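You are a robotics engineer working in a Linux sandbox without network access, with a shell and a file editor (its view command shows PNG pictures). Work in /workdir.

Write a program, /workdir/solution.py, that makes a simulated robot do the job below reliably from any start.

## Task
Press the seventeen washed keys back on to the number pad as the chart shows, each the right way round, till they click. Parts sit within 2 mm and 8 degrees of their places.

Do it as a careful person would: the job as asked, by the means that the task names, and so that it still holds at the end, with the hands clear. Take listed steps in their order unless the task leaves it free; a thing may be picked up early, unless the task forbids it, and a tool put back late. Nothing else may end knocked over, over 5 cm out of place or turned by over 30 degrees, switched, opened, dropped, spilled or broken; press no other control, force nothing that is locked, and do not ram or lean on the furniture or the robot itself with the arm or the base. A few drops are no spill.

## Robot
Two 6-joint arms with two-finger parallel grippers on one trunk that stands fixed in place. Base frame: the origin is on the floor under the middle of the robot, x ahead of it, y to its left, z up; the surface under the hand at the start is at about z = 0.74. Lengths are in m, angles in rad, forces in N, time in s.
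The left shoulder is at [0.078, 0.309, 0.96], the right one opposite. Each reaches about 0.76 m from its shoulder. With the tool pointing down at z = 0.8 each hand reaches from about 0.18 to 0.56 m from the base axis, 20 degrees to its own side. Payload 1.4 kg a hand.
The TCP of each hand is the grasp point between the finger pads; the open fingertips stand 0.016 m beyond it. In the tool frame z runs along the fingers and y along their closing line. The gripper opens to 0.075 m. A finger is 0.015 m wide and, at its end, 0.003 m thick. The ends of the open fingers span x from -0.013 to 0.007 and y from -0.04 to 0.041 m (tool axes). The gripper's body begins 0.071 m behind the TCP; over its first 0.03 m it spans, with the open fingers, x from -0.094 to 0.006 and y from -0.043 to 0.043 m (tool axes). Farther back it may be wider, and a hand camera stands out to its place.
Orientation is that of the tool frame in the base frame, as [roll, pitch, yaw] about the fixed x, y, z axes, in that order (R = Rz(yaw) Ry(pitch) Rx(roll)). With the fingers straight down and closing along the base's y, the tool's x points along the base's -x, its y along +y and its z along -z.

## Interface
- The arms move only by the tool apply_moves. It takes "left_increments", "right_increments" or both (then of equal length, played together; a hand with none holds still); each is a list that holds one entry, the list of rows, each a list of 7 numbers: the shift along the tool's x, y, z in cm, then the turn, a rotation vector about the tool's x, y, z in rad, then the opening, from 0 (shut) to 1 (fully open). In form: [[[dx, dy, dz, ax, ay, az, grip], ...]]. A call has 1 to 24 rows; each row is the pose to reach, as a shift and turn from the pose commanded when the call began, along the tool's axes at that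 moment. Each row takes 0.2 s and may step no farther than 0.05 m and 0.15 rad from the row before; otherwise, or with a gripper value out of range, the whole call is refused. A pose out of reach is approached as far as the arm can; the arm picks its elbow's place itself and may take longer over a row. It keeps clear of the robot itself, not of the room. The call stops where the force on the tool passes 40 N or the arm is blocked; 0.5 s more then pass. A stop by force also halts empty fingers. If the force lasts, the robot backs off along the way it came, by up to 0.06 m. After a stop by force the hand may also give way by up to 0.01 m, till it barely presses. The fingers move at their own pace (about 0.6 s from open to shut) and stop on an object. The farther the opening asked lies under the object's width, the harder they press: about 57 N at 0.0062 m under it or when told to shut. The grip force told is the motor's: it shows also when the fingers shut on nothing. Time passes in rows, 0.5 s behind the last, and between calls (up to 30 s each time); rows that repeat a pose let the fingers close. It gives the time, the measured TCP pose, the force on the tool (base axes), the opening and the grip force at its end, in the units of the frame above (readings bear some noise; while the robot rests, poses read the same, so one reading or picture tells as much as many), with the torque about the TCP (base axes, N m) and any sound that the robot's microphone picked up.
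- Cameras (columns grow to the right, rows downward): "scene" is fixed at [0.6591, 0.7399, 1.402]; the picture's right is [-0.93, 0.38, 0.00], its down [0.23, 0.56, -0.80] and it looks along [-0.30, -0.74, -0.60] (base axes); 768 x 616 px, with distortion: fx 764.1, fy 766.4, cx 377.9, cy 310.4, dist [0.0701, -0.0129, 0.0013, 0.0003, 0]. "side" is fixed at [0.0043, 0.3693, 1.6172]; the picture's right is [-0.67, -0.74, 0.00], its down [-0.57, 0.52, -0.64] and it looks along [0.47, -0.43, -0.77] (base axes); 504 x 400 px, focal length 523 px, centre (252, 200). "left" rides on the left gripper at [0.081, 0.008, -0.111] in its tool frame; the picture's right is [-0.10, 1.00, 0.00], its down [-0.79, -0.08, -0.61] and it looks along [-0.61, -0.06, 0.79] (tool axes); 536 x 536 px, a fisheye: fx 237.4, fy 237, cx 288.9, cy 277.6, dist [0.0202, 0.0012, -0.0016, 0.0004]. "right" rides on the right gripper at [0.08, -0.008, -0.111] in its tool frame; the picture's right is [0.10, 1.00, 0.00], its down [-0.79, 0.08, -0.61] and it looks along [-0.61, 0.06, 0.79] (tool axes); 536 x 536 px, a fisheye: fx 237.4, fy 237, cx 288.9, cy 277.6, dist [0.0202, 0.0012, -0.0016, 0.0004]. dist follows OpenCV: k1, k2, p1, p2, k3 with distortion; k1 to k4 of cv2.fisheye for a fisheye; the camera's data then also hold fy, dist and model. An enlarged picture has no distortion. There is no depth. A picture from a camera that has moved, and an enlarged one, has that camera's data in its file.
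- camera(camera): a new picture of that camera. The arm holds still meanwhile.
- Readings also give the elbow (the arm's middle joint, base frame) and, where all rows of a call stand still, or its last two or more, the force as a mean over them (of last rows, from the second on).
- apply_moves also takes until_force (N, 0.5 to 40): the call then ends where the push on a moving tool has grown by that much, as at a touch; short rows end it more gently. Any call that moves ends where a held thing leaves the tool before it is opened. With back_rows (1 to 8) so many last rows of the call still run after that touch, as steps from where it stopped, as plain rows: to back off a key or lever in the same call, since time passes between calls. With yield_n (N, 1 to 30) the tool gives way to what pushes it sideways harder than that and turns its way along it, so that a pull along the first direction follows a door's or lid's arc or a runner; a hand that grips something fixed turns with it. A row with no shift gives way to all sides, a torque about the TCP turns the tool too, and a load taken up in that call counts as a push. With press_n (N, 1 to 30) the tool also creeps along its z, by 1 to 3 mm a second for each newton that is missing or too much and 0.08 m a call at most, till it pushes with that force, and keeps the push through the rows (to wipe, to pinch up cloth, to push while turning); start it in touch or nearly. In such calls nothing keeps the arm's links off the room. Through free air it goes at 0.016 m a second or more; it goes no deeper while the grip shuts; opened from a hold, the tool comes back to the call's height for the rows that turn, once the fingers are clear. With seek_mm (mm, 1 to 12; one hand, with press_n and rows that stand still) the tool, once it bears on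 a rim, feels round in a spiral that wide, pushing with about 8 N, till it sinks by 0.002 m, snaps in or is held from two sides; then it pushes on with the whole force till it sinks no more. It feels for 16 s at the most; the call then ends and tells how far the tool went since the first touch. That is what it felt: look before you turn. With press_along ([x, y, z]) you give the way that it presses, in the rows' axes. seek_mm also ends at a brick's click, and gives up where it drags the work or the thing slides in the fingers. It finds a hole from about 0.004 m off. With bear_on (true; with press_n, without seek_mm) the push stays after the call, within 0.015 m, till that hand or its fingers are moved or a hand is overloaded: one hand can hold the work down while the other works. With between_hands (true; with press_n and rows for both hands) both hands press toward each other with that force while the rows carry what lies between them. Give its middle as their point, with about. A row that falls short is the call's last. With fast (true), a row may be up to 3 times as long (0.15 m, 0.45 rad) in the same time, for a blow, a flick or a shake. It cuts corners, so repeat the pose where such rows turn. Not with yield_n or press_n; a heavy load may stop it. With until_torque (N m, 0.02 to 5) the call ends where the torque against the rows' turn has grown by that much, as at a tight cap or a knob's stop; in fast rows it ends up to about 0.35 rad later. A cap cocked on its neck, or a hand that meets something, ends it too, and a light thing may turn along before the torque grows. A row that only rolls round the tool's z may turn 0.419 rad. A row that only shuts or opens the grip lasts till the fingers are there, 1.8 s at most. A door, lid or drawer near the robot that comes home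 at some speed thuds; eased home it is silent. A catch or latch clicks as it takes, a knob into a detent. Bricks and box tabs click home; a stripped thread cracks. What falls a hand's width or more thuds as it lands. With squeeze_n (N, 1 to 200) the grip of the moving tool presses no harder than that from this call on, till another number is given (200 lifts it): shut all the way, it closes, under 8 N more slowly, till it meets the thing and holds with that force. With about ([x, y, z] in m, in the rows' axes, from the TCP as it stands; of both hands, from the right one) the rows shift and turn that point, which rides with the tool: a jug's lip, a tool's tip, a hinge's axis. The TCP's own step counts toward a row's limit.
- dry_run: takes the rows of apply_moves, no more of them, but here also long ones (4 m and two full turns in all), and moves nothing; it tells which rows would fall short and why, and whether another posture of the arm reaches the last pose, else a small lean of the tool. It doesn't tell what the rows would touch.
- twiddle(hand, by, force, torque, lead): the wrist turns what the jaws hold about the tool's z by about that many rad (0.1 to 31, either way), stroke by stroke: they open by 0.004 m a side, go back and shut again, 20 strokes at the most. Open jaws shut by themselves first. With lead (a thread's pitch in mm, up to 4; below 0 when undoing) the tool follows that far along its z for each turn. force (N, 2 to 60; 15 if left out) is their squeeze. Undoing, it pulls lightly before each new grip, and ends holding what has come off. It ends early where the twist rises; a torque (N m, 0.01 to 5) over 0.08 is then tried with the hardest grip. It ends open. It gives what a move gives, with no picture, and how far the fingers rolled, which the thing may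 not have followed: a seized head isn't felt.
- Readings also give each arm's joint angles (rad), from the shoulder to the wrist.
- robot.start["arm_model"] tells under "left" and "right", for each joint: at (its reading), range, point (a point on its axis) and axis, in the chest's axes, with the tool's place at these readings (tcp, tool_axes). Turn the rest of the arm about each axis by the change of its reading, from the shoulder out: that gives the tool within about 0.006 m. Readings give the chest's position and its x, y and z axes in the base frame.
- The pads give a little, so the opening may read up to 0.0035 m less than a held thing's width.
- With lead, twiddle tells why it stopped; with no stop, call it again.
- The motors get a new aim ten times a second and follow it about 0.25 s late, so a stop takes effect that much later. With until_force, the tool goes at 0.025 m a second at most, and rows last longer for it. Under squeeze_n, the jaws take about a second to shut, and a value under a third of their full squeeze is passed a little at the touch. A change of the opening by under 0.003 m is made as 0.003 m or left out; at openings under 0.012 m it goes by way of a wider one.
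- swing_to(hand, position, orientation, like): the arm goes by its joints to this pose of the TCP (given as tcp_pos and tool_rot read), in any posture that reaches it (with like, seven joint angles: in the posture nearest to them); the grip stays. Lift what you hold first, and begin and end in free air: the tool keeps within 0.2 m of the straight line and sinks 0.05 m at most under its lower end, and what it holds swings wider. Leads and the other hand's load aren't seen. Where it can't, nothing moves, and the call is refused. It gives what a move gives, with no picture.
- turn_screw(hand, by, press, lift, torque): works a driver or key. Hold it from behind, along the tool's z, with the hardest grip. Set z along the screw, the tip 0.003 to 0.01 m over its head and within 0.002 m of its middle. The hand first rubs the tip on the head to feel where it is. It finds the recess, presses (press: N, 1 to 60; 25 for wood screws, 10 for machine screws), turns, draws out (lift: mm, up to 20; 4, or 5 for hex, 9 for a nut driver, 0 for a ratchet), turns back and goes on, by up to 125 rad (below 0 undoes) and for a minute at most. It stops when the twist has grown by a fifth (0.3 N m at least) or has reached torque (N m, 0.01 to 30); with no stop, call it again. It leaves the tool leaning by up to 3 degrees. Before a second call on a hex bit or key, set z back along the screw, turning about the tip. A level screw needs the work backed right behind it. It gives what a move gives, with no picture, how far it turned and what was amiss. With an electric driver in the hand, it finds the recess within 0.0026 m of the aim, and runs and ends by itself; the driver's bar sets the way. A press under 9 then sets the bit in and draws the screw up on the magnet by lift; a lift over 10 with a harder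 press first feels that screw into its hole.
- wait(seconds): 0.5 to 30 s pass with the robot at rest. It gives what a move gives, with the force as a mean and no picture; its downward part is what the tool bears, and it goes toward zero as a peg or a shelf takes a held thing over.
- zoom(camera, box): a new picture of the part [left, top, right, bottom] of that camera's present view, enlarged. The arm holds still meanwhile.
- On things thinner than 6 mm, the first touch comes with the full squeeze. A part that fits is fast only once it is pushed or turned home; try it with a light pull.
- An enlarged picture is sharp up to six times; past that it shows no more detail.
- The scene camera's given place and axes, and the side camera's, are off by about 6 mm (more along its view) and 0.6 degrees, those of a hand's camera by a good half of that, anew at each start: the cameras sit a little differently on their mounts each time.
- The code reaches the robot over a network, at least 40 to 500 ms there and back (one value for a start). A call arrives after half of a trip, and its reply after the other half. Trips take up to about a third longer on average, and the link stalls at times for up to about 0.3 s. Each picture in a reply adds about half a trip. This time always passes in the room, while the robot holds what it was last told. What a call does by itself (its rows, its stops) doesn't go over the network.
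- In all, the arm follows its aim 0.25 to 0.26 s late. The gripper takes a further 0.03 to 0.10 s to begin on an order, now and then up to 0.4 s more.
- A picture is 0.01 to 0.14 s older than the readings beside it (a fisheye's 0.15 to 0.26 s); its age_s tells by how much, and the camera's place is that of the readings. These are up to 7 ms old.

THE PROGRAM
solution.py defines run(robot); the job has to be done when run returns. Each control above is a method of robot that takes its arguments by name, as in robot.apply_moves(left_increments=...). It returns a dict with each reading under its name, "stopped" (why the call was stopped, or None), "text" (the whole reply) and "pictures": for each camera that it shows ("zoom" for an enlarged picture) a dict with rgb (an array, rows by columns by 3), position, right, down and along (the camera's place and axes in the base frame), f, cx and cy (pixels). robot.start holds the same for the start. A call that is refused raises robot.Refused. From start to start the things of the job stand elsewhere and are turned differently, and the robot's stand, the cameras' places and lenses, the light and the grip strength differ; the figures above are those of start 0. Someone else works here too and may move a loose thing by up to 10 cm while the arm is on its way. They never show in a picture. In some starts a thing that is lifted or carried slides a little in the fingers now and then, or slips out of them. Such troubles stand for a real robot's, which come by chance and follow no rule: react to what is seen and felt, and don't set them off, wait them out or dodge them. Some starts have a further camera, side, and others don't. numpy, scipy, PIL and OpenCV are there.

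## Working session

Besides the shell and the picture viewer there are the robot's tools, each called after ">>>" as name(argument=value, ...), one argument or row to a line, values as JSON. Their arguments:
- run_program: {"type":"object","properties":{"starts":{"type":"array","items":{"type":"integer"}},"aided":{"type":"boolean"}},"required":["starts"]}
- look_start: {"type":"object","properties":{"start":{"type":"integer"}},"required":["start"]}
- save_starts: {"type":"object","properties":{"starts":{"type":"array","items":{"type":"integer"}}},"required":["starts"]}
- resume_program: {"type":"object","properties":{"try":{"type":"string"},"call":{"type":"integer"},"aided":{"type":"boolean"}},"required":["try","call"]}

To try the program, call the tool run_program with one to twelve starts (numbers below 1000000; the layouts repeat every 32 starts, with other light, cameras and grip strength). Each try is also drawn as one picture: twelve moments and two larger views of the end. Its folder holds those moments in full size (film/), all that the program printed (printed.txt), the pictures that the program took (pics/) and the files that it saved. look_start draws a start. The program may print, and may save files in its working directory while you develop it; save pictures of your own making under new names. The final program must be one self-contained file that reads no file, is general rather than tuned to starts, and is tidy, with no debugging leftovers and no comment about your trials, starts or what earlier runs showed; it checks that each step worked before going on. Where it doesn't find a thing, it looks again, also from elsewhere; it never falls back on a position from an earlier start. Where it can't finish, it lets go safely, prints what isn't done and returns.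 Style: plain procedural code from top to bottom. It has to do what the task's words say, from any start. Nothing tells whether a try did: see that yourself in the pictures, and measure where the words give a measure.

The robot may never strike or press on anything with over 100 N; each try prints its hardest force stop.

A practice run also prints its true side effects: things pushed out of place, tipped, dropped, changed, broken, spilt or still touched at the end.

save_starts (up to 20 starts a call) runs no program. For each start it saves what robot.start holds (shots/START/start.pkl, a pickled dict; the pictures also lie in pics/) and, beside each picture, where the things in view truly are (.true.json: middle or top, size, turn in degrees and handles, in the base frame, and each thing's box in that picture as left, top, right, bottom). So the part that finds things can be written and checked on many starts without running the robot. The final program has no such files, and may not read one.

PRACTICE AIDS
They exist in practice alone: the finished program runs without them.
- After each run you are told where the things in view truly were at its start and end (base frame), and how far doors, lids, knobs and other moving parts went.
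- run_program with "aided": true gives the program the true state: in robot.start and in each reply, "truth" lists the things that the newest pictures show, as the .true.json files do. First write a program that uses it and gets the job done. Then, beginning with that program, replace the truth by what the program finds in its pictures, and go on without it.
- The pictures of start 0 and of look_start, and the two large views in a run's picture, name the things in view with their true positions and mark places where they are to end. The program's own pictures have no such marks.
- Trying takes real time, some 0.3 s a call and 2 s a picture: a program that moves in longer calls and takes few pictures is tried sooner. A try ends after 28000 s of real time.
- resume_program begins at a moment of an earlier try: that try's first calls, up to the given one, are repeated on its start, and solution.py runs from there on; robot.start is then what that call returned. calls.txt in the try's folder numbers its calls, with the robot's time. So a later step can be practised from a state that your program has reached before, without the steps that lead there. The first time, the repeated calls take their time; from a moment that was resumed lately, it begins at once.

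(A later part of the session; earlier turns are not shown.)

```bash
cd /workdir && cat src/70_handle.py; cat dev/x2.py
```

```text
# ---------------------------------------------------------------- handling keys

SQUEEZE = 10
STEPS_PER_KEY = 18
FINE = np.array([1.0, 1.0, 0.35]) * MM
COARSE = np.array([2.0, 2.5, 1.4]) * MM
# A key whose legend is seen farther than this from its place is not home.
PROUD = 0.5 * MM


def keys_in_front(job, view, name, pose):
    """Bodies of the other keys that are nearer to the camera than this one."""
    eye = view["camera"][:3, 3]
    return [body_of(other, place) for other, place in known_keys(job).items()
            if other != name and np.linalg.norm(place[:3, 3] - eye) < np.linalg.norm(pose[:3, 3] - eye) - 5 * MM]


def poses_around(view, pose, reach):
    """`pose`, shifted across the line of sight in steps out to `reach`."""
    steps = np.linspace(-reach, reach, 2 * round(reach / (2 * MM)) + 1)
    return [shifted(pose, view["camera"][:3, :2] @ shift) for shift in itertools.product(steps, steps)]


def see_loose_key(job, arm, name, reach):
    """Bring the pose of a key on the bench up to date from a new picture. Tells whether it was seen."""
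    pose = job["loose"][name]
    view = look(arm, middle_of(pose), 0.022 + reach)
    view = hide(view, keys_in_front(job, view, name, pose))
    found = track_key(view, name, [pose], STANDING, reach) if stands(pose) else None
    if found is None:
        found = track_key(view, name, poses_around(view, pose, reach), STANDING, 2 * MM)
    if found is not None:
        note_key(job, name, sight_bench(arm, name, found))
    dbg("   see", name, NPIC[0], np.round(DUMP[-1]["quality"], 2).tolist(), found is None or (tw(twist_between(pose, found)), "z %.1f" % (spot_under(name, found)[2] / MM)))
    return found is not None


def holds(arm):
    return arm["gap"] > 9 * MM


def held_pose(arm):
    return tool_now(arm) @ arm["held"]


def see_held_key(job, arm, name, view, spread=HELD):
    """Bring the key's pose in the hand up to date. Tells whether it was seen there."""
    pose, pinch = held_pose(arm), tool_now(arm) @ frame(origin=PINCH)
    view = hide(view, keys_in_front(job, view, name, pose))
    found = track_key(view, name, [pose], spread, 3 * MM)
    if found is None or np.abs(twist_between(pose, found) / spread).max() > 4:
        swung = [pinch @ frame(rotation([0, turn * DEG, 0])) @ inverse(pinch) @ pose for turn in range(-36, 37, 12)]
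        found = track_key(view, name, [near for guess in swung for near in poses_around(view, guess, 2 * MM)], SLID, 4 * MM)
        dbg("   (wide)")
    if found is not None:
        arm["held"] = inverse(tool_now(arm)) @ found
    dbg("   held", NPIC[0], np.round(DUMP[-1]["quality"], 2).tolist(), found is None or tw(twist_between(np.eye(4), inverse(pose) @ found)), arm["gap"], placed(inverse(arm["held"]), PINCH) / MM)
    return found is not None


def fit_to_seat(arm, grip):
    """Whether the key sits in the hand nearly as `grip` meant it to, so that it can be pressed without tipping."""
    actual = inverse(arm["held"])
    miss = placed(actual, PINCH) - placed(grip, PINCH)
    turn = np.linalg.norm(twist_between(grip, actual)[3:])
    return np.linalg.norm(miss[:2]) < 2.5 * MM and -0.7 * MM < miss[2] < 1.9 * MM and turn < 7 * DEG


def pick(job, arm, name, grip, tolerance):
    """Take the key with this grip and lift it. Tells whether it is in the hand.

    `tolerance` is how far the fingers may be off: along the key, across it and in height.
    """
    if not travel(job, arm, shifted(job["loose"][name] @ grip, UP * 0.028), width_in_grip(name, grip) + 10 * MM):
        return False
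    if not see_loose_key(job, arm, name, 18 * MM):
        del job["loose"][name]
        return False
    tool = job["loose"][name] @ grip
    if not go(arm, shifted(tool, UP * 0.016), shifted(tool, UP * 1 * MM), stride=0.005):
        lift(arm, 0.02)
        return False
    gauge = np.array([np.cross(tool[:3, 1], UP), tool[:3, 1], UP]) / tolerance[:, None]
    for _ in range(5):
        seen = see_loose_key(job, arm, name, 4 * MM)
        if trim(arm, PINCH, placed(job["loose"][name] @ grip, PINCH), gauge) or not seen:
            break
    arm["held"] = inverse(squared(inverse(job["loose"].pop(name)) @ tool_now(arm)))
    set_gap(arm, 0, squeeze_n=SQUEEZE)
    lift(arm, 0.024)
    return holds(arm)


def inspect_grip(job, arm, name):
    return see_held_key(job, arm, name, look(arm, middle_of(held_pose(arm)), 0.027), SLID)


def put_down(job, arm, name, goal):
    """Set the held key down on the bench at `goal` and lift the hand off it."""
    tool = goal @ inverse(arm["held"])
    arrived = any(holds(arm) and travel(job, arm, shifted(tool, UP * 0.015)) for _ in range(3))
    if arrived and go(arm, shifted(tool, UP * 0.005), stride=0.004):
        lower(arm, arm["held"][:3, 3], goal[2, 3] + 1 * MM)
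    job["last seen"][name] = held_pose(arm)[:3, 3]
    if holds(arm) and tilt_of(goal) < 5 * DEG:
        job["yaw"][name] = yaw_of(goal)
        note_key(job, name, held_pose(arm))
    send(arm, [joints_now(arm) + lead_for(arm, 0)] * 3, arm["gap"] + 10 * MM)
    lift(arm, 0.02)


def sight_seat(job, arm, name, reach, in_hand=()):
    """Look at the pad round this key's seat. Returns the view, or None if the pad can't be made out in it."""
    seat = seat_of(job, name)
    inward = (job["pad"][:3, 3] - seat[:3, 3]) * [0.3, 0.3, 0]
    view = look(arm, (placed(tool_now(arm), PINCH) + seat[:3, 3]) / 2 + inward, 0.042)
    return view if sight_pad(job, arm, hide(view, in_hand), reach) else None


def see_key_over_pad(job, arm, name, reach=6 * MM):
    """Look at the held key and the pad together. Returns the key's place from its seat, or None if it can't tell."""
    job["last seen"][name] = held_pose(arm)[:3, 3]
    view = sight_seat(job, arm, name, reach, [body_of(name, held_pose(arm))]) if holds(arm) else None
    if view is None or not see_held_key(job, arm, name, view):
        return None
    dbg("   over", NPIC[0], tw(twist_between(np.eye(4), inverse(seat_of(job, name)) @ held_pose(arm))))
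    return placed(inverse(seat_of(job, name)), held_pose(arm)[:3, 3])


def crowded_sides(job, name):
    """The directions, along the pad's axes, in which seated keys border on this key's seat."""
    sides = set()
    for other in job["seated"]:
        apart = np.array([CHART[other][1] - CHART[name][1], CHART[name][0] - CHART[other][0]])
        between = np.abs(apart) - np.add(size_of(name), size_of(other)) / 2
        if between.max() == 0 and between.min() < 0:
            sides.add((*np.sign(apart) * (between == 0), 0))
    return sides


def find_stem(job, arm, name, grip):
    """Bring the held key down until the stem is in its socket. Tells whether it is."""
    approach = UP * 6.5 * MM - 1.7 * MM * np.sum(list(crowded_sides(job, name)), axis=0)
    for offset in np.array([0, 0, 1, -1]) * MM:
        if not fit_to_seat(arm, grip):
            return False
        go(arm, seat_of(job, name) @ frame(origin=approach) @ inverse(arm["held"]), stride=0.003)
        for _ in range(4):
            if see_key_over_pad(job, arm, name) is None or not fit_to_seat(arm, grip):
                return False
            target = placed(seat_of(job, name, STEM_TOP), [0, offset, -0.7 * MM])
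            if line_up(arm, arm["held"][:3, 3], target, 0.45 * MM):
                break
        lower(arm, arm["held"][:3, 3], seat_of(job, name)[2, 3] + 1 * MM)
        miss = see_key_over_pad(job, arm, name)
        if clicked(arm) or miss is not None and miss[2] < 2.2 * MM and np.linalg.norm(miss[:2]) < 2 * MM:
            return True
        lift(arm, 0.01)
    return False


def let_go_on_pad(arm):
    """Open the fingers just clear of the seated key, so that they don't press on its neighbours, and lift."""
    width = arm["gap"]
    for more in (3.2 * MM, 4 * MM):
        set_gap(arm, width + more)
        if arm["gap"] > width + 1.5 * MM:
            break
    z0 = tool_now(arm)[2, 3]  # dbg
    lift(arm, 0.016)
    dbg("   open", width, arm["gap"], "rose %.1f" % ((tool_now(arm)[2, 3] - z0) / MM))


def legend_offset(job, view, name):
    """How far from its place the legend of a seated key is seen; endless if it isn't."""
    score, point, pixel = legend_mark(view, name, seat_of(job, name), 3 * MM)
    point = placed(seat_of(job, name), point)
    return np.linalg.norm(pixel - pixels_of(view, point)) / pixels_per_metre(view, point) if score > 0.7 else np.inf


def view_of_pad(job, arm, radius, swing=0.0):
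    return view_from(job, arm, placed(job["pad"], UP * STEM_TOP), 0.2, radius, swing, least_lean=35)


def check_pad(job, arm):
    """Look at the whole pad. A key on its stem counts as seated, but not as clicked if it stands proud."""
    offsets = {}
    for swing in (0, 0.5, -0.5):
        view = view_of_pad(job, arm, 0.068, swing)
        if view is not None and sight_pad(job, arm, view, 12 * MM) >= 8:
            offsets = {name: min(legend_offset(job, view, name), offsets.get(name, np.inf))
                       for name in CHART if name not in job["loose"]}
            dbg("   check", NPIC[0], {name: round(float(offset / MM), 2) for name, offset in offsets.items() if offset > 0.2 * MM})
            if all(offsets[name] < PROUD for name in job["seated"]):
                break
    may_be_covered = len(known_keys(job)) < len(CHART)
    judged = {name for name, offset in offsets.items() if offset < np.inf or not may_be_covered}
    job["seated"] = (job["seated"] - judged) | {name for name in judged if offsets[name] < 2.5 * MM}
    job["clicked"] = (job["clicked"] - judged) | {name for name in judged & job["pressed"] if offsets[name] < PROUD}


def remember_pad(job, arm):
    """Keep a picture of the pad while the places of all keys are known, to find one by that may fall on it later."""
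    if len(known_keys(job)) == len(CHART):
        view = view_of_pad(job, arm, 0.1)
        job["pad before"] = view and (arm, hide(view, room_of_keys(job["loose"])))


def clear_pad(job, name):
    """Look for a lost key on and against the pad, and move it to the bench. Tells whether it was there."""
    viewer, before = job["pad before"]
    check_pad(job, viewer)
    if name in job["seated"]:
        return True
    view = view_of_pad(job, viewer, 0.1)
    for patch in changes_on_pad(job, before, hide(view, room_of_keys(job["loose"])))[:2] if view else []:
        pose = rough_pose(job, name, view, patch)
        plan = scooping_plan(job, name, pose) if over_pad(job, pose[:3, 3], 22 * MM) else None
        dbg("  CHANGE", NPIC[0], len(patch), placed(inverse(job["pad"]), pose[:3, 3]) / MM, pose[:3, 3] / MM, "%.0f" % (yaw_of(pose) / DEG), plan and (plan[0]["hand"], placed(plan[1], PINCH) / MM))
        if plan and scoop(job, name, pose, *plan):
            return True
    return False


def scoop(job, name, pose, arm, grip):
    """Take a key that lies about at `pose` and set it down on the bench. Tells whether it was in the hand."""
    tool = pose @ grip
    if not travel(job, arm, shifted(tool, UP * 0.03), width_in_grip(name, grip) + 13 * MM):
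        return False
    sight_pad(job, arm, hide(look(arm, (pose[:3, 3] + job["pad"][:3, 3]) / 2, 0.06), room_of_keys({name: pose})), 10 * MM)
    go(arm, shifted(tool, UP * 0.02), shifted(tool, UP * 3 * MM), stride=0.004)
    trim(arm, PINCH, placed(tool, PINCH), np.diag([0.4, 0.4, 1.2]) / MM)
    arm["held"] = inverse(squared(grip))
    set_gap(arm, 0, squeeze_n=SQUEEZE)
    lift(arm, 0.024)
    look(arm, placed(tool_now(arm), PINCH), 0.05)  # dbg
    dbg("  SCOOP", NPIC[0], arm["gap"])
    if not holds(arm):
        return False
    set_aside(job, arm, name, squared(grip))
    job["loose"].pop(name, None)
    return True


def press_home(job, name):
    """Press a key that is on its stem with the shut fingertips."""
    seat, top = seat_of(job, name), UP * (KEY_HEIGHT + 1 * MM)
    tools = [seat @ frame(axes, top - axes @ PINCH) for axes in (tool_axes(np.pi / 2, lean) for lean in SEATING_LEANS)]
    arm, tool = min(itertools.product(job["arms"], tools), key=lambda choice: strain(*choice))
    if travel(job, arm, shifted(tool, UP * 0.016), 0) and sight_seat(job, arm, name, 10 * MM):
        go(arm, shifted(tool, UP * 5 * MM), stride=0.003)
        line_up(arm, PINCH, placed(seat_of(job, name), top), 0.8 * MM)
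        arm["heard"] = ""
        lower(arm, PINCH, placed(seat, top)[2])
        bear_down(arm, PINCH, (16, 24, 32))
        lift(arm, 0.016)
        job["pressed"].add(name)
    check_pad(job, arm)


def seat_key(job, arm, name, grip):
    """Carry the held key to its stem and press it home. Tells whether it was left there."""
    arm["heard"] = ""
    arrived = travel(job, arm, shifted(seat_of(job, name) @ inverse(arm["held"]), UP * 0.022))
    job["last seen"][name] = held_pose(arm)[:3, 3]
    if not arrived or see_key_over_pad(job, arm, name, 12 * MM) is None or not find_stem(job, arm, name, grip):
        return False
    hemmed_in = crowded_sides(job, name) >= {(-1, 0, 0), (1, 0, 0)}
    if not hemmed_in:
        bear_down(arm, arm["held"][:3, 3], (15, 19))
    let_go_on_pad(arm)
    job["seated"].add(name)
    if clicked(arm):
        job["pressed"].add(name)
    return True


def set_aside(job, arm, name, grip):
    """Put a key that can't be seated from this grip back on the bench."""
    if over_pad(job, tool_now(arm)[:3, 3], 0.02):
        lift(arm, 0.02)
    if holds(arm):
        inspect_grip(job, arm, name)
        for held in (arm["held"], inverse(grip)):
            plan = relay_plan(job, name, [(0, arm, inverse(held))])
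            if plan:
                arm["held"] = held
                put_down(job, arm, name, plan[2])
                return


def relay_key(job, name):
    """Move a key on the bench to where it is easier to seat from, or stand it up. Tells whether a way was found."""
    pose = job["loose"][name]
    plan = (relay_plan if stands(pose) else righting_plan)(job, name, firm_grips(job, name, pose))
    if plan is None:
        dbg("  NO PLAN", name)
        for swing in (0.5, -0.5):
            survey(job, spot_under(name, pose), swing, None)
        del job["loose"][name]
        return False
    arm, grip, goal = plan
    dbg("  relay", name, arm["hand"], round(np.arcsin(-(pose @ grip)[2, 0]) / DEG), goal[:3, 3] / MM, "%.0f %.0f" % (yaw_of(goal) / DEG, tilt_of(goal) / DEG))
    if pick(job, arm, name, grip, COARSE):
        inspect_grip(job, arm, name)
        put_down(job, arm, name, goal)
    return True


def clear_behind_pad(job):
    """Bring forward the keys that lie behind the pad, while the hand's camera can still pass low over it."""
    for name in 2 * list(CHART):
        if name in job["loose"]:
            across, back, _ = placed(inverse(job["pad"]), job["loose"][name][:3, 3])
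            if back > PAD_BOX[1] and abs(across) < 0.14:
                relay_key(job, name)


def advance_key(job, name):
    """Do the next step for one key: find it, stand it up, move it to a better place, seat it or press it home.

    Tells whether there was a step to try.
    """
    if name in job["seated"]:
        dbg("PRESS", name)
        press_home(job, name)
        return True
    if name not in job["loose"]:
        if job["pad before"] and clear_pad(job, name):
            return True
        search(job, [name], job["last seen"].get(name, job["pad"][:3, 3]))
    if name not in job["loose"]:
        return False
    pose = job["loose"][name]
    cost, arm, grip = seating_plan(job, name, pose)
    dbg("KEY", name, "cost %.1f" % cost, arm and (arm["hand"], round(np.arcsin(-grip[2, 0]) / DEG)), "t", job["arms"][0]["robot"].last["t"], "call", CALLS[0], middle_of(pose) / MM, "%.0f %.0f" % (yaw_of(pose) / DEG, tilt_of(pose) / DEG))
    if cost > EASY:
        return relay_key(job, name)
    if pick(job, arm, name, grip, FINE):
        fit = inspect_grip(job, arm, name) and fit_to_seat(arm, grip)
        if not (fit and seat_key(job, arm, name, grip)):
            dbg("  SET ASIDE", name, arm["gap"])
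            set_aside(job, arm, name, grip)
        if fit:
            check_pad(job, arm)
            remember_pad(job, arm)
    return True


def new_job(robot):
    return {
        "arms": [new_arm(robot, hand) for hand in ("right", "left")], "pad": frame(origin=[0.5, 0, BENCH_Z]),
        "bench": np.zeros(MAP_CELLS.shape[:2], np.uint8), "loose": {}, "last seen": {}, "yaw": {}, "seated": set(),
        "pressed": set(), "clicked": set(), "seat strain": {}, "pad before": None,
    }


def get_bearings(job):
    """Find the pad and calibrate both arms on it. Tells whether that worked."""
    first = find_pad(job)
    if first is None or not calibrate(job, first):
        return False
    centre_world(job, first)
    second = next(arm for arm in job["arms"] if arm is not first)
    return find_fingertips(job, first) and calibrate(job, second) and find_fingertips(job, second)


def run(robot):
    job = new_job(robot)
    if get_bearings(job):
        dbg("PAD", job["pad"][:3, 3] / MM, yaw_of(job["pad"]) / DEG)
        search(job, CHART, job["pad"][:3, 3])
        keep("map", None, bench=job["bench"].copy(), unseen=job["unseen"], loose=dict(job["loose"]), pad=job["pad"], errors=[arm["error"] for arm in job["arms"]])
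        check_pad(job, nearer_arm(job, job["pad"][:3, 3]))
        remember_pad(job, nearer_arm(job, job["pad"][:3, 3]))
        clear_behind_pad(job)
        steps_left = dict.fromkeys(CHART, STEPS_PER_KEY)
        while name := next((name for name in CHART if name not in job["clicked"] and steps_left[name] > 0), None):
            steps_left[name] -= 1 if advance_key(job, name) else STEPS_PER_KEY // 3
    for arm in job["arms"]:
        park(job, arm)
    left = [name for name in CHART if name not in job["clicked"]]
    print("Not done: these keys are not home: " + ", ".join(left) if left else "All seventeen keys are home.")

_seat_key = seat_key
_DROPPED = set(); _RNG = []
def seat_key(job, arm, name, grip):
    if not _RNG: _RNG.append(np.random.default_rng(int(abs(arm["robot"].start['left_tcp_pos'][0]) * 1e4)))
    rng = _RNG[0]
    if name not in _DROPPED:
        _DROPPED.add(name)
        if rng.random() < 0.35:
            tool = shifted(seat_of(job, name) @ inverse(arm["held"]), [rng.uniform(-0.025, 0.01), rng.uniform(-0.02, 0.02), rng.uniform(0.02, 0.035)])
            travel(job, arm, tool)
            job["last seen"][name] = held_pose(arm)[:3, 3]
            set_gap(arm, 0.03); set_gap(arm, 0)
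            dbg("FORCED DROP", name, NPIC[0])
            return False
    return _seat_key(job, arm, name, grip)
MAXCALLS = 1500
```

```bash
cd /workdir && ls runs | grep 025 && cat dev/story.py dev/show.py dev/multi.py dev/mock.py dev/rec.py dev/build.sh
```

```text
025_start108
025_start25
025_start27
025_start28
025_start31
025_start32
025_start33
025_start34
025_start35
025_start36
025_start37
025_start38
import sys,re,glob
def story(d):
    out=[]; n=0
    for l in open(d+'/dbg.txt'):
        w=l.split()
        if not w: continue
        if w[0] in('see',): n=w[2]
        if w[0] in('held','check','read','fallen','over'): n=w[1]
        if l.startswith('FORCED'): out.append('\n   DROP %s@%s'%(w[2],w[3]))
        elif w[0]=='CHANGE': out.append('chg%s%s'%(w[1],'-' if w[-1]=='None' else ''))
        elif w[0]=='SCOOP': out.append('scoop%s:%.0f'%(w[1],float(w[2])*1000))
        elif w[0]=='KEY':
            out.append(w[1]+('(t%s)'%w[-1] if int(w[-1])>30 else 'r' if float(w[3])>3.2 else ''))
        elif w[0]=='PRESS': out.append('P'+w[1])
        elif w[0]=='NO': out.append('NOPLAN@%s'%n)
        elif w[0]=='SET' and not out[-1].startswith('\n'): out.append('aside@%s'%n)
        elif w[0]=='PAD' and w[1]=='MOVED?': out.append('moved@%s'%w[2])
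        elif w[0]=='>>' and 'blocked' not in l: out.append('SLIP' if 'left the tool' in l else 'FORCE' if 'force' in l else l.strip()[:30])
        elif w[0]=='see' and w[-1]=='True': out.append('unseen@%s'%n)
    return ' '.join(out)
for d in sorted(glob.glob('/workdir/runs/%03d_start%s'%(int(sys.argv[1]),sys.argv[2] if sys.argv[2:] else '*'))): print(d.split('start')[1],story(d))
import sys,glob,pickle,json; sys.path.insert(0,'/workdir/dev')
from mont import mont
exec(''.join(open(f).read() for f in sorted(glob.glob('/workdir/src/*.py'))))
np.set_printoptions(precision=1, suppress=True, linewidth=200)
def dbg(*a): print(*a)
def keep(*a,**k): pass
NPIC=[0]
def tw(t): return np.r_[t[:3] / MM, t[3:] / DEG]
def rundir(r): r=str(r).split('.'); return glob.glob('/workdir/runs/%03d_start%s'%(int(r[0]),r[1] if r[1:] else '*'))[0]
def picfile(r,n): return sorted((f for f in glob.glob(rundir(r)+'/pics/*.png') if '/000_' not in f[-16:]),key=lambda f:int(f.split('/')[-1].split('_')[0]))[n-1]
def log(r): return pickle.load(open(rundir(r)+'/log.pkl','rb'))
def getview(r,e):
    v=dict(e['view']); v['rgb']=cv2.GaussianBlur(cv2.imread(picfile(r,v['n']))[:,:,::-1].astype(np.float32),(0,0),0.7)
    v['hidden']=np.unpackbits(v['hidden']).reshape(v['rgb'].shape[:2]); v['camera']=v['camera'].copy(); v['space']=clear_space(v['hidden']); return v
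def draw(r,n,L):
    im=cv2.imread(picfile(r,n)); im=(255*(im/max(im.max(),1))**0.75).astype(np.uint8)
    for e in L:
        if e['view'] is not None and e['view']['n']==n and e.get('pose') is not None:
            h=cv2.convexHull((pixels_of(e['view'],placed(e['pose'],key_corners(e.get('size') or size_of(e['name']))))*16).astype(np.int32)); cv2.polylines(im,[h],True,(255,0,255),1,cv2.LINE_AA,4)
        if e['tag']=='pad' and e['view']['n']==n:
            for p in e['pixels']: cv2.circle(im,tuple(int(x) for x in p),5,(0,255,255),1)
    cv2.putText(im,str(n),(5,28),0,1,(0,255,255),2); return im
if __name__=='__main__':
    r=sys.argv[1]
    try: L=log(r)
    except Exception: L=[]
    mont([draw(r,int(n),L) for n in sys.argv[4:]],int(sys.argv[2]),'/tmp/m.png',int(sys.argv[3]))
import sys; sys.path.insert(0,'/workdir/dev')
from show import *
Ls={}
def dr(a):
    r,n=a.split(':'); 
    if r not in Ls: Ls[r]=log(r)
    im=draw(r,int(n),Ls[r]); cv2.putText(im,r,(5,60),0,1,(0,255,255),2); return im
mont([dr(a) for a in sys.argv[3:]],int(sys.argv[1]),'/tmp/m.png',int(sys.argv[2]))
import sys,time,types; sys.path.insert(0,'/workdir/dev')
from show import *
import show
NAMES="Num / x - 7 8 9 + 4 5 6 1 2 3 Enter 0".split()
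def mockjob(r):
    s=int(r.split('.')[1]); L=log(r)
    job=new_job(types.SimpleNamespace(start=pickle.load(open('/workdir/shots/%d/start.pkl'%(s%32),'rb'))))
    m=next(e for e in L if e['tag']=='map')
    job.update(bench=m['bench'],unseen=m['unseen'],loose=dict(m['loose']),pad=[e for e in L if e['tag']=='pad'][5]['pad'])
    for arm,err in zip(job['arms'],m.get('errors',[])): arm['error']=err
    return job
def scenejob(s):
    st=pickle.load(open('/workdir/shots/%d/start.pkl'%s,'rb'))
    job=new_job(types.SimpleNamespace(start=st)); p=st['pictures']['scene']
    K=np.array([[p['f'],0,p['cx']],[0,p.get('fy',p['f']),p['cy']],[0,0,1]])
    rgb=np.asarray(p['rgb'])
    if 'dist' in p: rgb=cv2.undistort(rgb,K,np.array(p['dist']),None,np.array([[p['f'],0,p['cx']],[0,p['f'],p['cy']],[0,0,1]]))
    view=dict(rgb=rgb.astype(np.float32),f=p['f'],middle=np.array([p['cx'],p['cy']]),camera=frame(orthonormal([p['right'],p['down'],p['along']]),p['position']))
    view=hide(dict(view,hidden=np.zeros(rgb.shape[:2],np.uint8)),[])
    T=json.load(open('/workdir/shots/%d/pics/000_scene.true.json'%s))['things']
    P=np.array([t['centre'] for t in T],float); U=np.array([[(t['box'][0]+t['box'][2])/2,(t['box'][1]+t['box'][3])/2] for t in T],float)
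    inv=inverse(view['camera']); 
    ok,r,t=cv2.solvePnP(P,U,K,np.array(p.get('dist',[0]*5),float),cv2.Rodrigues(inv[:3,:3])[0],inv[:3,3].copy().reshape(3,1),True)
    view['camera']=inverse(frame(rotation(r.ravel()),t.ravel()))
    return job,view,T


import pickle as _pickle
np.set_printoptions(precision=1, suppress=True, linewidth=200)
DUMP = []
_LOG = open('dbg.txt', 'w')
def dbg(*a): print(*a, file=_LOG, flush=True)
def tw(t): return np.r_[t[:3] / MM, t[3:] / DEG]
def keep(tag, view=None, **k):
    if view is not None:
        view = dict(view, rgb=None, space=None, hidden=np.packbits(view['hidden']), camera=view['camera'].copy(), n=NPIC[0])
    DUMP.append(dict(tag=tag, view=view, **k))
NPIC = [0]; CALLS = [0]; MAXCALLS = globals().get('MAXCALLS', 2200)
class Rec:
    def __init__(s, r): s.r = r; s.start = r.start; s.Refused = r.Refused
    def __getattr__(s, n):
        def f(**k):
            CALLS[0] += 1
            if CALLS[0] > MAXCALLS: raise SystemExit('call cap')
            out = getattr(s.r, n)(**k)
            if n in ('zoom', 'camera'): NPIC[0] += 1; DUMP.append(dict(tag='truth', view=None, n=NPIC[0], call=CALLS[0], truth=out.get('truth')))
            else:
                s.last = out
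                for key, v in out.items():
                    if key not in s.start and 'mean force' not in key and 'allow a turn' not in key and key not in ('truth', 'stops so far') and not key.startswith('stopped') and v != 'snap': dbg('   >>', key, v)
                if out['stopped']: dbg('   >> STOP', out['stopped'])
            return out
        return f
_send = send
SENDS = []
def send(arm, aims, gap=None, **o):
    import sys as _s
    a0, m0 = arm['aim'].copy(), arm['motors'].copy()
    r = _send(arm, aims, gap, **o)
    SENDS.append(dict(by=_s._getframe(1).f_code.co_name, hand=arm['hand'], a0=a0, m0=m0, aims=np.array(aims), m1=arm['motors'].copy(), lead=arm['lead'].copy(), tap=arm['tap'].copy(), call=CALLS[0], play=arm['error'][PLAY].copy(), t=arm['robot'].last['t'], force=arm['robot'].last[arm['hand'] + '_wrist_force'], whole=r))
    return r
_run = run
def run(robot):
    try: _run(Rec(robot))
    finally: _pickle.dump(DUMP, open('log.pkl', 'wb')); _pickle.dump(SENDS, open('sends.pkl', 'wb'))
cd /workdir && cat src/*.py dev/rec.py $1 > solution.py && python -c "compile(open('/workdir/solution.py').read(),'s','exec')"
```

```bash
cd /workdir && python dev/story.py 025 | cut -c1-1800
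```

```text
108 Numr Num / 
   DROP /@69 chg72 scoop74:18 /(t105) / x - 7r 7 8 
   DROP 8@134 chg137 scoop139:13 chg142 scoop144:0 chg144 scoop146:0 8(t104) chg153 scoop155:0 8(t104) unseen@159 8r 8 aside@171 8 9r 9 
   DROP 9@189 chg192 scoop194:20 9 4r 4 
   DROP 4@216 chg219 scoop221:18 4(t180) 4(t105) unseen@256 4(t105) 4(t105) >> left hand out of reach, app >> left hand out of reach, app >> left hand out of reach, app 4(t105) >> left hand out of reach, app chg302- chg302 SLIP scoop304:5 4r 4 5 6 + 1r 1 
   DROP 1@377 chg380 scoop382:18 1 2r 2 3
25 Num 
   DROP Num@61 chg64- Num aside@71 Num / x -r - 
   DROP -@110 chg113 scoop115:0 -(t180) unseen@146 chg148 scoop150:0 -(t179) unseen@154 chg156 scoop158:0 -(t179) unseen@162 chg164- -(t179) unseen@168 chg170- -(t179) unseen@174 chg176- -(t179) unseen@180 chg182- -(t179) unseen@186 chg188- -(t179) unseen@192 chg194- -(t179) unseen@198 chg200- -(t179) unseen@204 chg206- -(t179) unseen@210 chg212- -(t179) unseen@216 chg218- -(t106) -(t104) -r - 7 8r 8 9 4r 4 5r 5 6 +r + 
   DROP +@365 chg372 scoop374:17 + 1 2r 2 3 0 Del Enter
27 unseen@54 Numr Num aside@61 Num / x - 7 
   DROP 7@100 chg103- 7(t105) 7 8 
   DROP 8@128 chg131 scoop133:24 chg136 scoop138:0 chg138 scoop140:0 8(t180) chg149 scoop151:0 chg151 scoop153:0 8(t105) chg162 scoop164:1 chg164 scoop166:0 8(t107) NOPLAN@185 chg191 scoop193:0 chg193 scoop195:0 8(t107) NOPLAN@204 chg210 scoop212:0 chg212 scoop214:0 8(t107) NOPLAN@224 9r 9 4r 4 5 6 + 1r 1 
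   DROP 1@286 1(t104) 1(t107) NOPLAN@321 1(t107) NOPLAN@336 1(t107) NOPLAN@350 2r 2 3r 3 0r 0 Del 
   DROP Del@395 chg398 scoop400:18 Del Enter
28 Num / x 
   DROP x@79 chg86 scoop88:17 chg91- x - 
   DROP -@107 chg110- -(t105) -r - 7r 7 8 9r 9 4r 4 
   DROP 4@180 chg183- chg183- 4(t104) 4 5 
   DROP 5@207 chg210 scoop212:18 5 6 
   DROP 6@232 chg235 scoop237:18 chg240- chg240 scoop242:0 6(t105) 6r 6 + 
   DROP +@289 chg292- chg292 scoop294:0 +(t105) +(t179) unseen@326 chg328 scoop330:0 chg330 scoop332:0 +(t179) unseen@342 chg344- chg344 scoop346:0 +(t179) unseen@356 + 1r 1 2r SLIP 2r 2 3 
   DROP 3@446 chg451 scoop453:0 chg453- 3(t180) unseen@485 chg487 scoop489:18 3r 3
31 Num 
   DROP Num@58 chg61 scoop63:18 chg66 scoop68:0 chg68 scoop70:0 Num(t179) Num(t105) Numr Num /r / xr x -r - 
   DROP -@155 chg162 scoop164:0 chg164 scoop166:0 -(t105) unseen@223 chg227 scoop229:0 -(t180) unseen@289 -(t105) unseen@350 -(t105) -(t104) -r - 7 
   DROP 7@465 chg472 SLIP scoop474:0 7(t180) unseen@503 chg507 scoop509:20 7r 7 8r SLIP chg539- 8(t105) 8r 8 9 unseen@584 9 4
32 Num / xr x -r - 
   DROP -@100 chg103 SLIP scoop105:0 -(t105) unseen@138 chg141 scoop143:18 -(t180) unseen@150 -(t179) -(t105) unseen@166 -(t179) -(t105) unseen@181 - 7r 7 
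   DROP 7@221 7(t179) 7(t180) 7r 7 8 9 4r 4 5 
   DROP 5@352 5(t105) chg364 scoop366:0 5r 5 6 unseen@382 6(t106) 6(t105) 6 +r + 
   DROP +@464 chg467- chg467 scoop469:0 +(t103)
33 Numr Num / aside@94 / unseen@98 chg100 scoop102:0 /r / x SLIP 
   DROP x@124 x(t105) chg139 scoop141:0 chg141 scoop143:0 x(t104) x - 
   DROP -@168 -(t104) chg180 scoop182:0 chg182 scoop184:0 -(t105) - 7r 7 8 
   DROP 8@230 chg233 scoop235:18 SLIP chg238 scoop240:24 8(t179) 8(t105) chg258 scoop260:0 chg260 scoop262:0 8(t180) unseen@265 chg267 scoop269:0 chg269 scoop271:0 8r 8 9 4r 4 
   DROP 4@332 chg336- 4(t104) 4r 4 5 6 
   DROP 6@394 chg397 scoop399:18 6r 6 + 1 
   DROP 1@431 chg434 scoop436:14 chg439 scoop441:0 chg441 scoop443:0 1(t105) 1
34 Num 
   DROP Num@84 chg87 scoop89:18 chg92 scoop94:0 chg94 scoop96:0 Num(t180) Num(t104) Numr Num / xr x 
   DROP x@165 chg172- x(t180) chg188 scoop190:0 chg190 scoop192:0 x(t104) xr x -r - 
   DROP -@244 chg251 scoop253:0 -r chg306 scoop308:0 chg308 scoop310:0 - 7 8 
   DROP 8@353 chg358 scoop360:0 chg360 scoop362:0 chg425 scoop427:17 chg432 scoop434:0 chg434 scoop436:0 8r 8 9 4 P4 5r 5 6
35 Num 
   DROP Num@58 chg61 scoop63:0 Num(t179) unseen@70 chg72 scoop74:0 chg74 scoop76:0 Num(t179) unseen@80 chg82 scoop84:20 chg87 scoop89:0 Numr Num aside@99 Num / 
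   DROP /@118 chg122- /(t180) unseen@126 chg129- /(t179) unseen@134 chg136- /(t180) unseen@139 chg141- /(t179) unseen@144 chg146- /(t179) unseen@149 chg151- /(t179) unseen@154 chg157- /(t179) unseen@160 chg162- /(t179) unseen@165 chg167- chg167 scoop169:0 /(t179) unseen@172 chg174 scoop176:0 chg176 scoop178:0 /(t179) unseen@181 chg183- chg183 scoop185:0 /(t179) unseen@188 chg191- /(t179) unseen@194 chg196- /(t180) unseen@199 chg201- /(t179) unseen@204 chg207- /(t179) unseen@210 chg213- /(t179) unseen@216 chg218- chg218 scoop220:0 /(t179) unseen@223 x aside@227 x 
   DROP x@232 chg235 scoop237:0 chg237 scoop239:0 x(t180) chg248- chg248 scoop250:0 x(t104) chg257- chg257 scoop259:0 x(t179) unseen@267 chg269- chg269 scoop271:0 x(t179) unseen@274 chg276- x(t180) unseen@279 chg281- x(t179) unseen@284 chg286- x(t179) unseen@289 chg291- x(t179) unseen@294 chg297- x(t179) unseen@300 chg302- x(t179) unseen@306 chg308- chg308 scoop310:0 x(t179) unseen@313 chg315 scoop317:0 chg317 scoop319:0 x(t180) unseen@322 chg324- chg324 scoop326:0 x(t179) unseen@329 chg331- chg331 scoop333:0 x(t179) unseen@336 chg338- x(t180) unseen@341 chg343- x(t179) unseen@346 -r - aside@353 - aside@358 - aside@363 - 
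   DROP -@368 chg371- -(t105) chg380- chg450- -(t179) unseen@503 chg505- -(t180) unseen@509 chg511- -(t179) unseen@518 chg520- -(t179) unseen@527 chg529- -(t179) unseen@533 chg535- -(t179) unseen@539 7 unseen@540 chg542- 7r 7 8r 8
36 Numr Num /r / x - 7 8r 8 9 4r 4 5r 5 
   DROP 5@203 chg210 scoop212:18 5(t105) 5r 5 6 
   DROP 6@264 chg271 scoop273:20 6 +r + 
   DROP +@299 chg306 scoop308:36 chg313- + 1 
   DROP 1@333 chg340 scoop342:14 chg347 scoop349:0 chg349 scoop351:0 1(t104) unseen@356 1 2 3 0 
   DROP 0@420 0 Del 
   DROP Del@441
37 Num /r / x 
   DROP x@81 chg88- x(t179) unseen@100 chg104- x(t180) unseen@108 chg112- x(t180) unseen@116 chg120- x(t180) unseen@129 chg133- x(t180) unseen@137 chg141- x(t105) unseen@154 chg158- x(t180) unseen@162 chg166- x(t180) unseen@170 chg174- x(t180) unseen@178 chg182- x(t180) unseen@186 chg190- x(t179) unseen@199 chg203- x(t180) unseen@207 chg211- x(t179) unseen@220 chg224- x(t180) unseen@280 chg284- x(t179) unseen@293 chg297- x(t180) unseen@301 chg305- x(t180) unseen@340 -r - 7 SLIP 
   DROP 7@357 chg364 scoop366:0 chg366- 7(t180) unseen@372 chg376 scoop378:0 chg378- 7(t180) unseen@383 chg387 scoop389:0 chg389- 7(t105) chg401 scoop403:0 chg403- 7r 7 8r 8 
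   DROP 8@450 chg457 scoop459:0 chg459 scoop461:0 8(t180) unseen@470 chg474 scoop476:0 chg476- 8(t180) unseen@480 chg484- chg484 scoop486:0 8(t180) unseen@495 chg499- 8(t180) unseen@503 chg507 scoop509:0 chg509- 8(t179) unseen@518 chg522 scoop524:0 chg524- 8(t180) unseen@528 chg532 scoop534:0 chg534- 8(t180) unseen@543 chg547 SLIP scoop549:0 chg549 scoop551:0 8(t180) unseen@555 chg559- chg559 scoop561:0 8(t179) unseen@570 chg572 SLIP scoop574:0 chg574 scoop576:0 8(t180) unseen@580 chg584 scoop586:0 chg586- 8(t180) unseen@590 chg594- 8(t180) unseen@628 chg632 scoop634:0 chg634- 8(t180) unseen@638 chg642
38 Num 
   DROP Num@66 chg69 scoop71:0 chg135 scoop137:0 chg137 scoop139:0 chg204 scoop206:0 chg206 scoop208:0 / x -r - 
   DROP -@296 chg299- -(t105) unseen@305 chg308 scoop310:0 chg310 scoop312:0 -r - 7 
   DROP 7@349 chg352 scoop354:0 7(t105) 7(t105) >> left hand out of reach, app chg374 scoop376:0 7(t106) unseen@400 7(t180) unseen@421 chg423 scoop425:0 chg425 scoop427:0 7 aside@476 7 aside@487 7 aside@500 7 unseen@503 chg505 scoop507:0 chg507 scoop509:0 7(t105) FORCE 7(t105)
```

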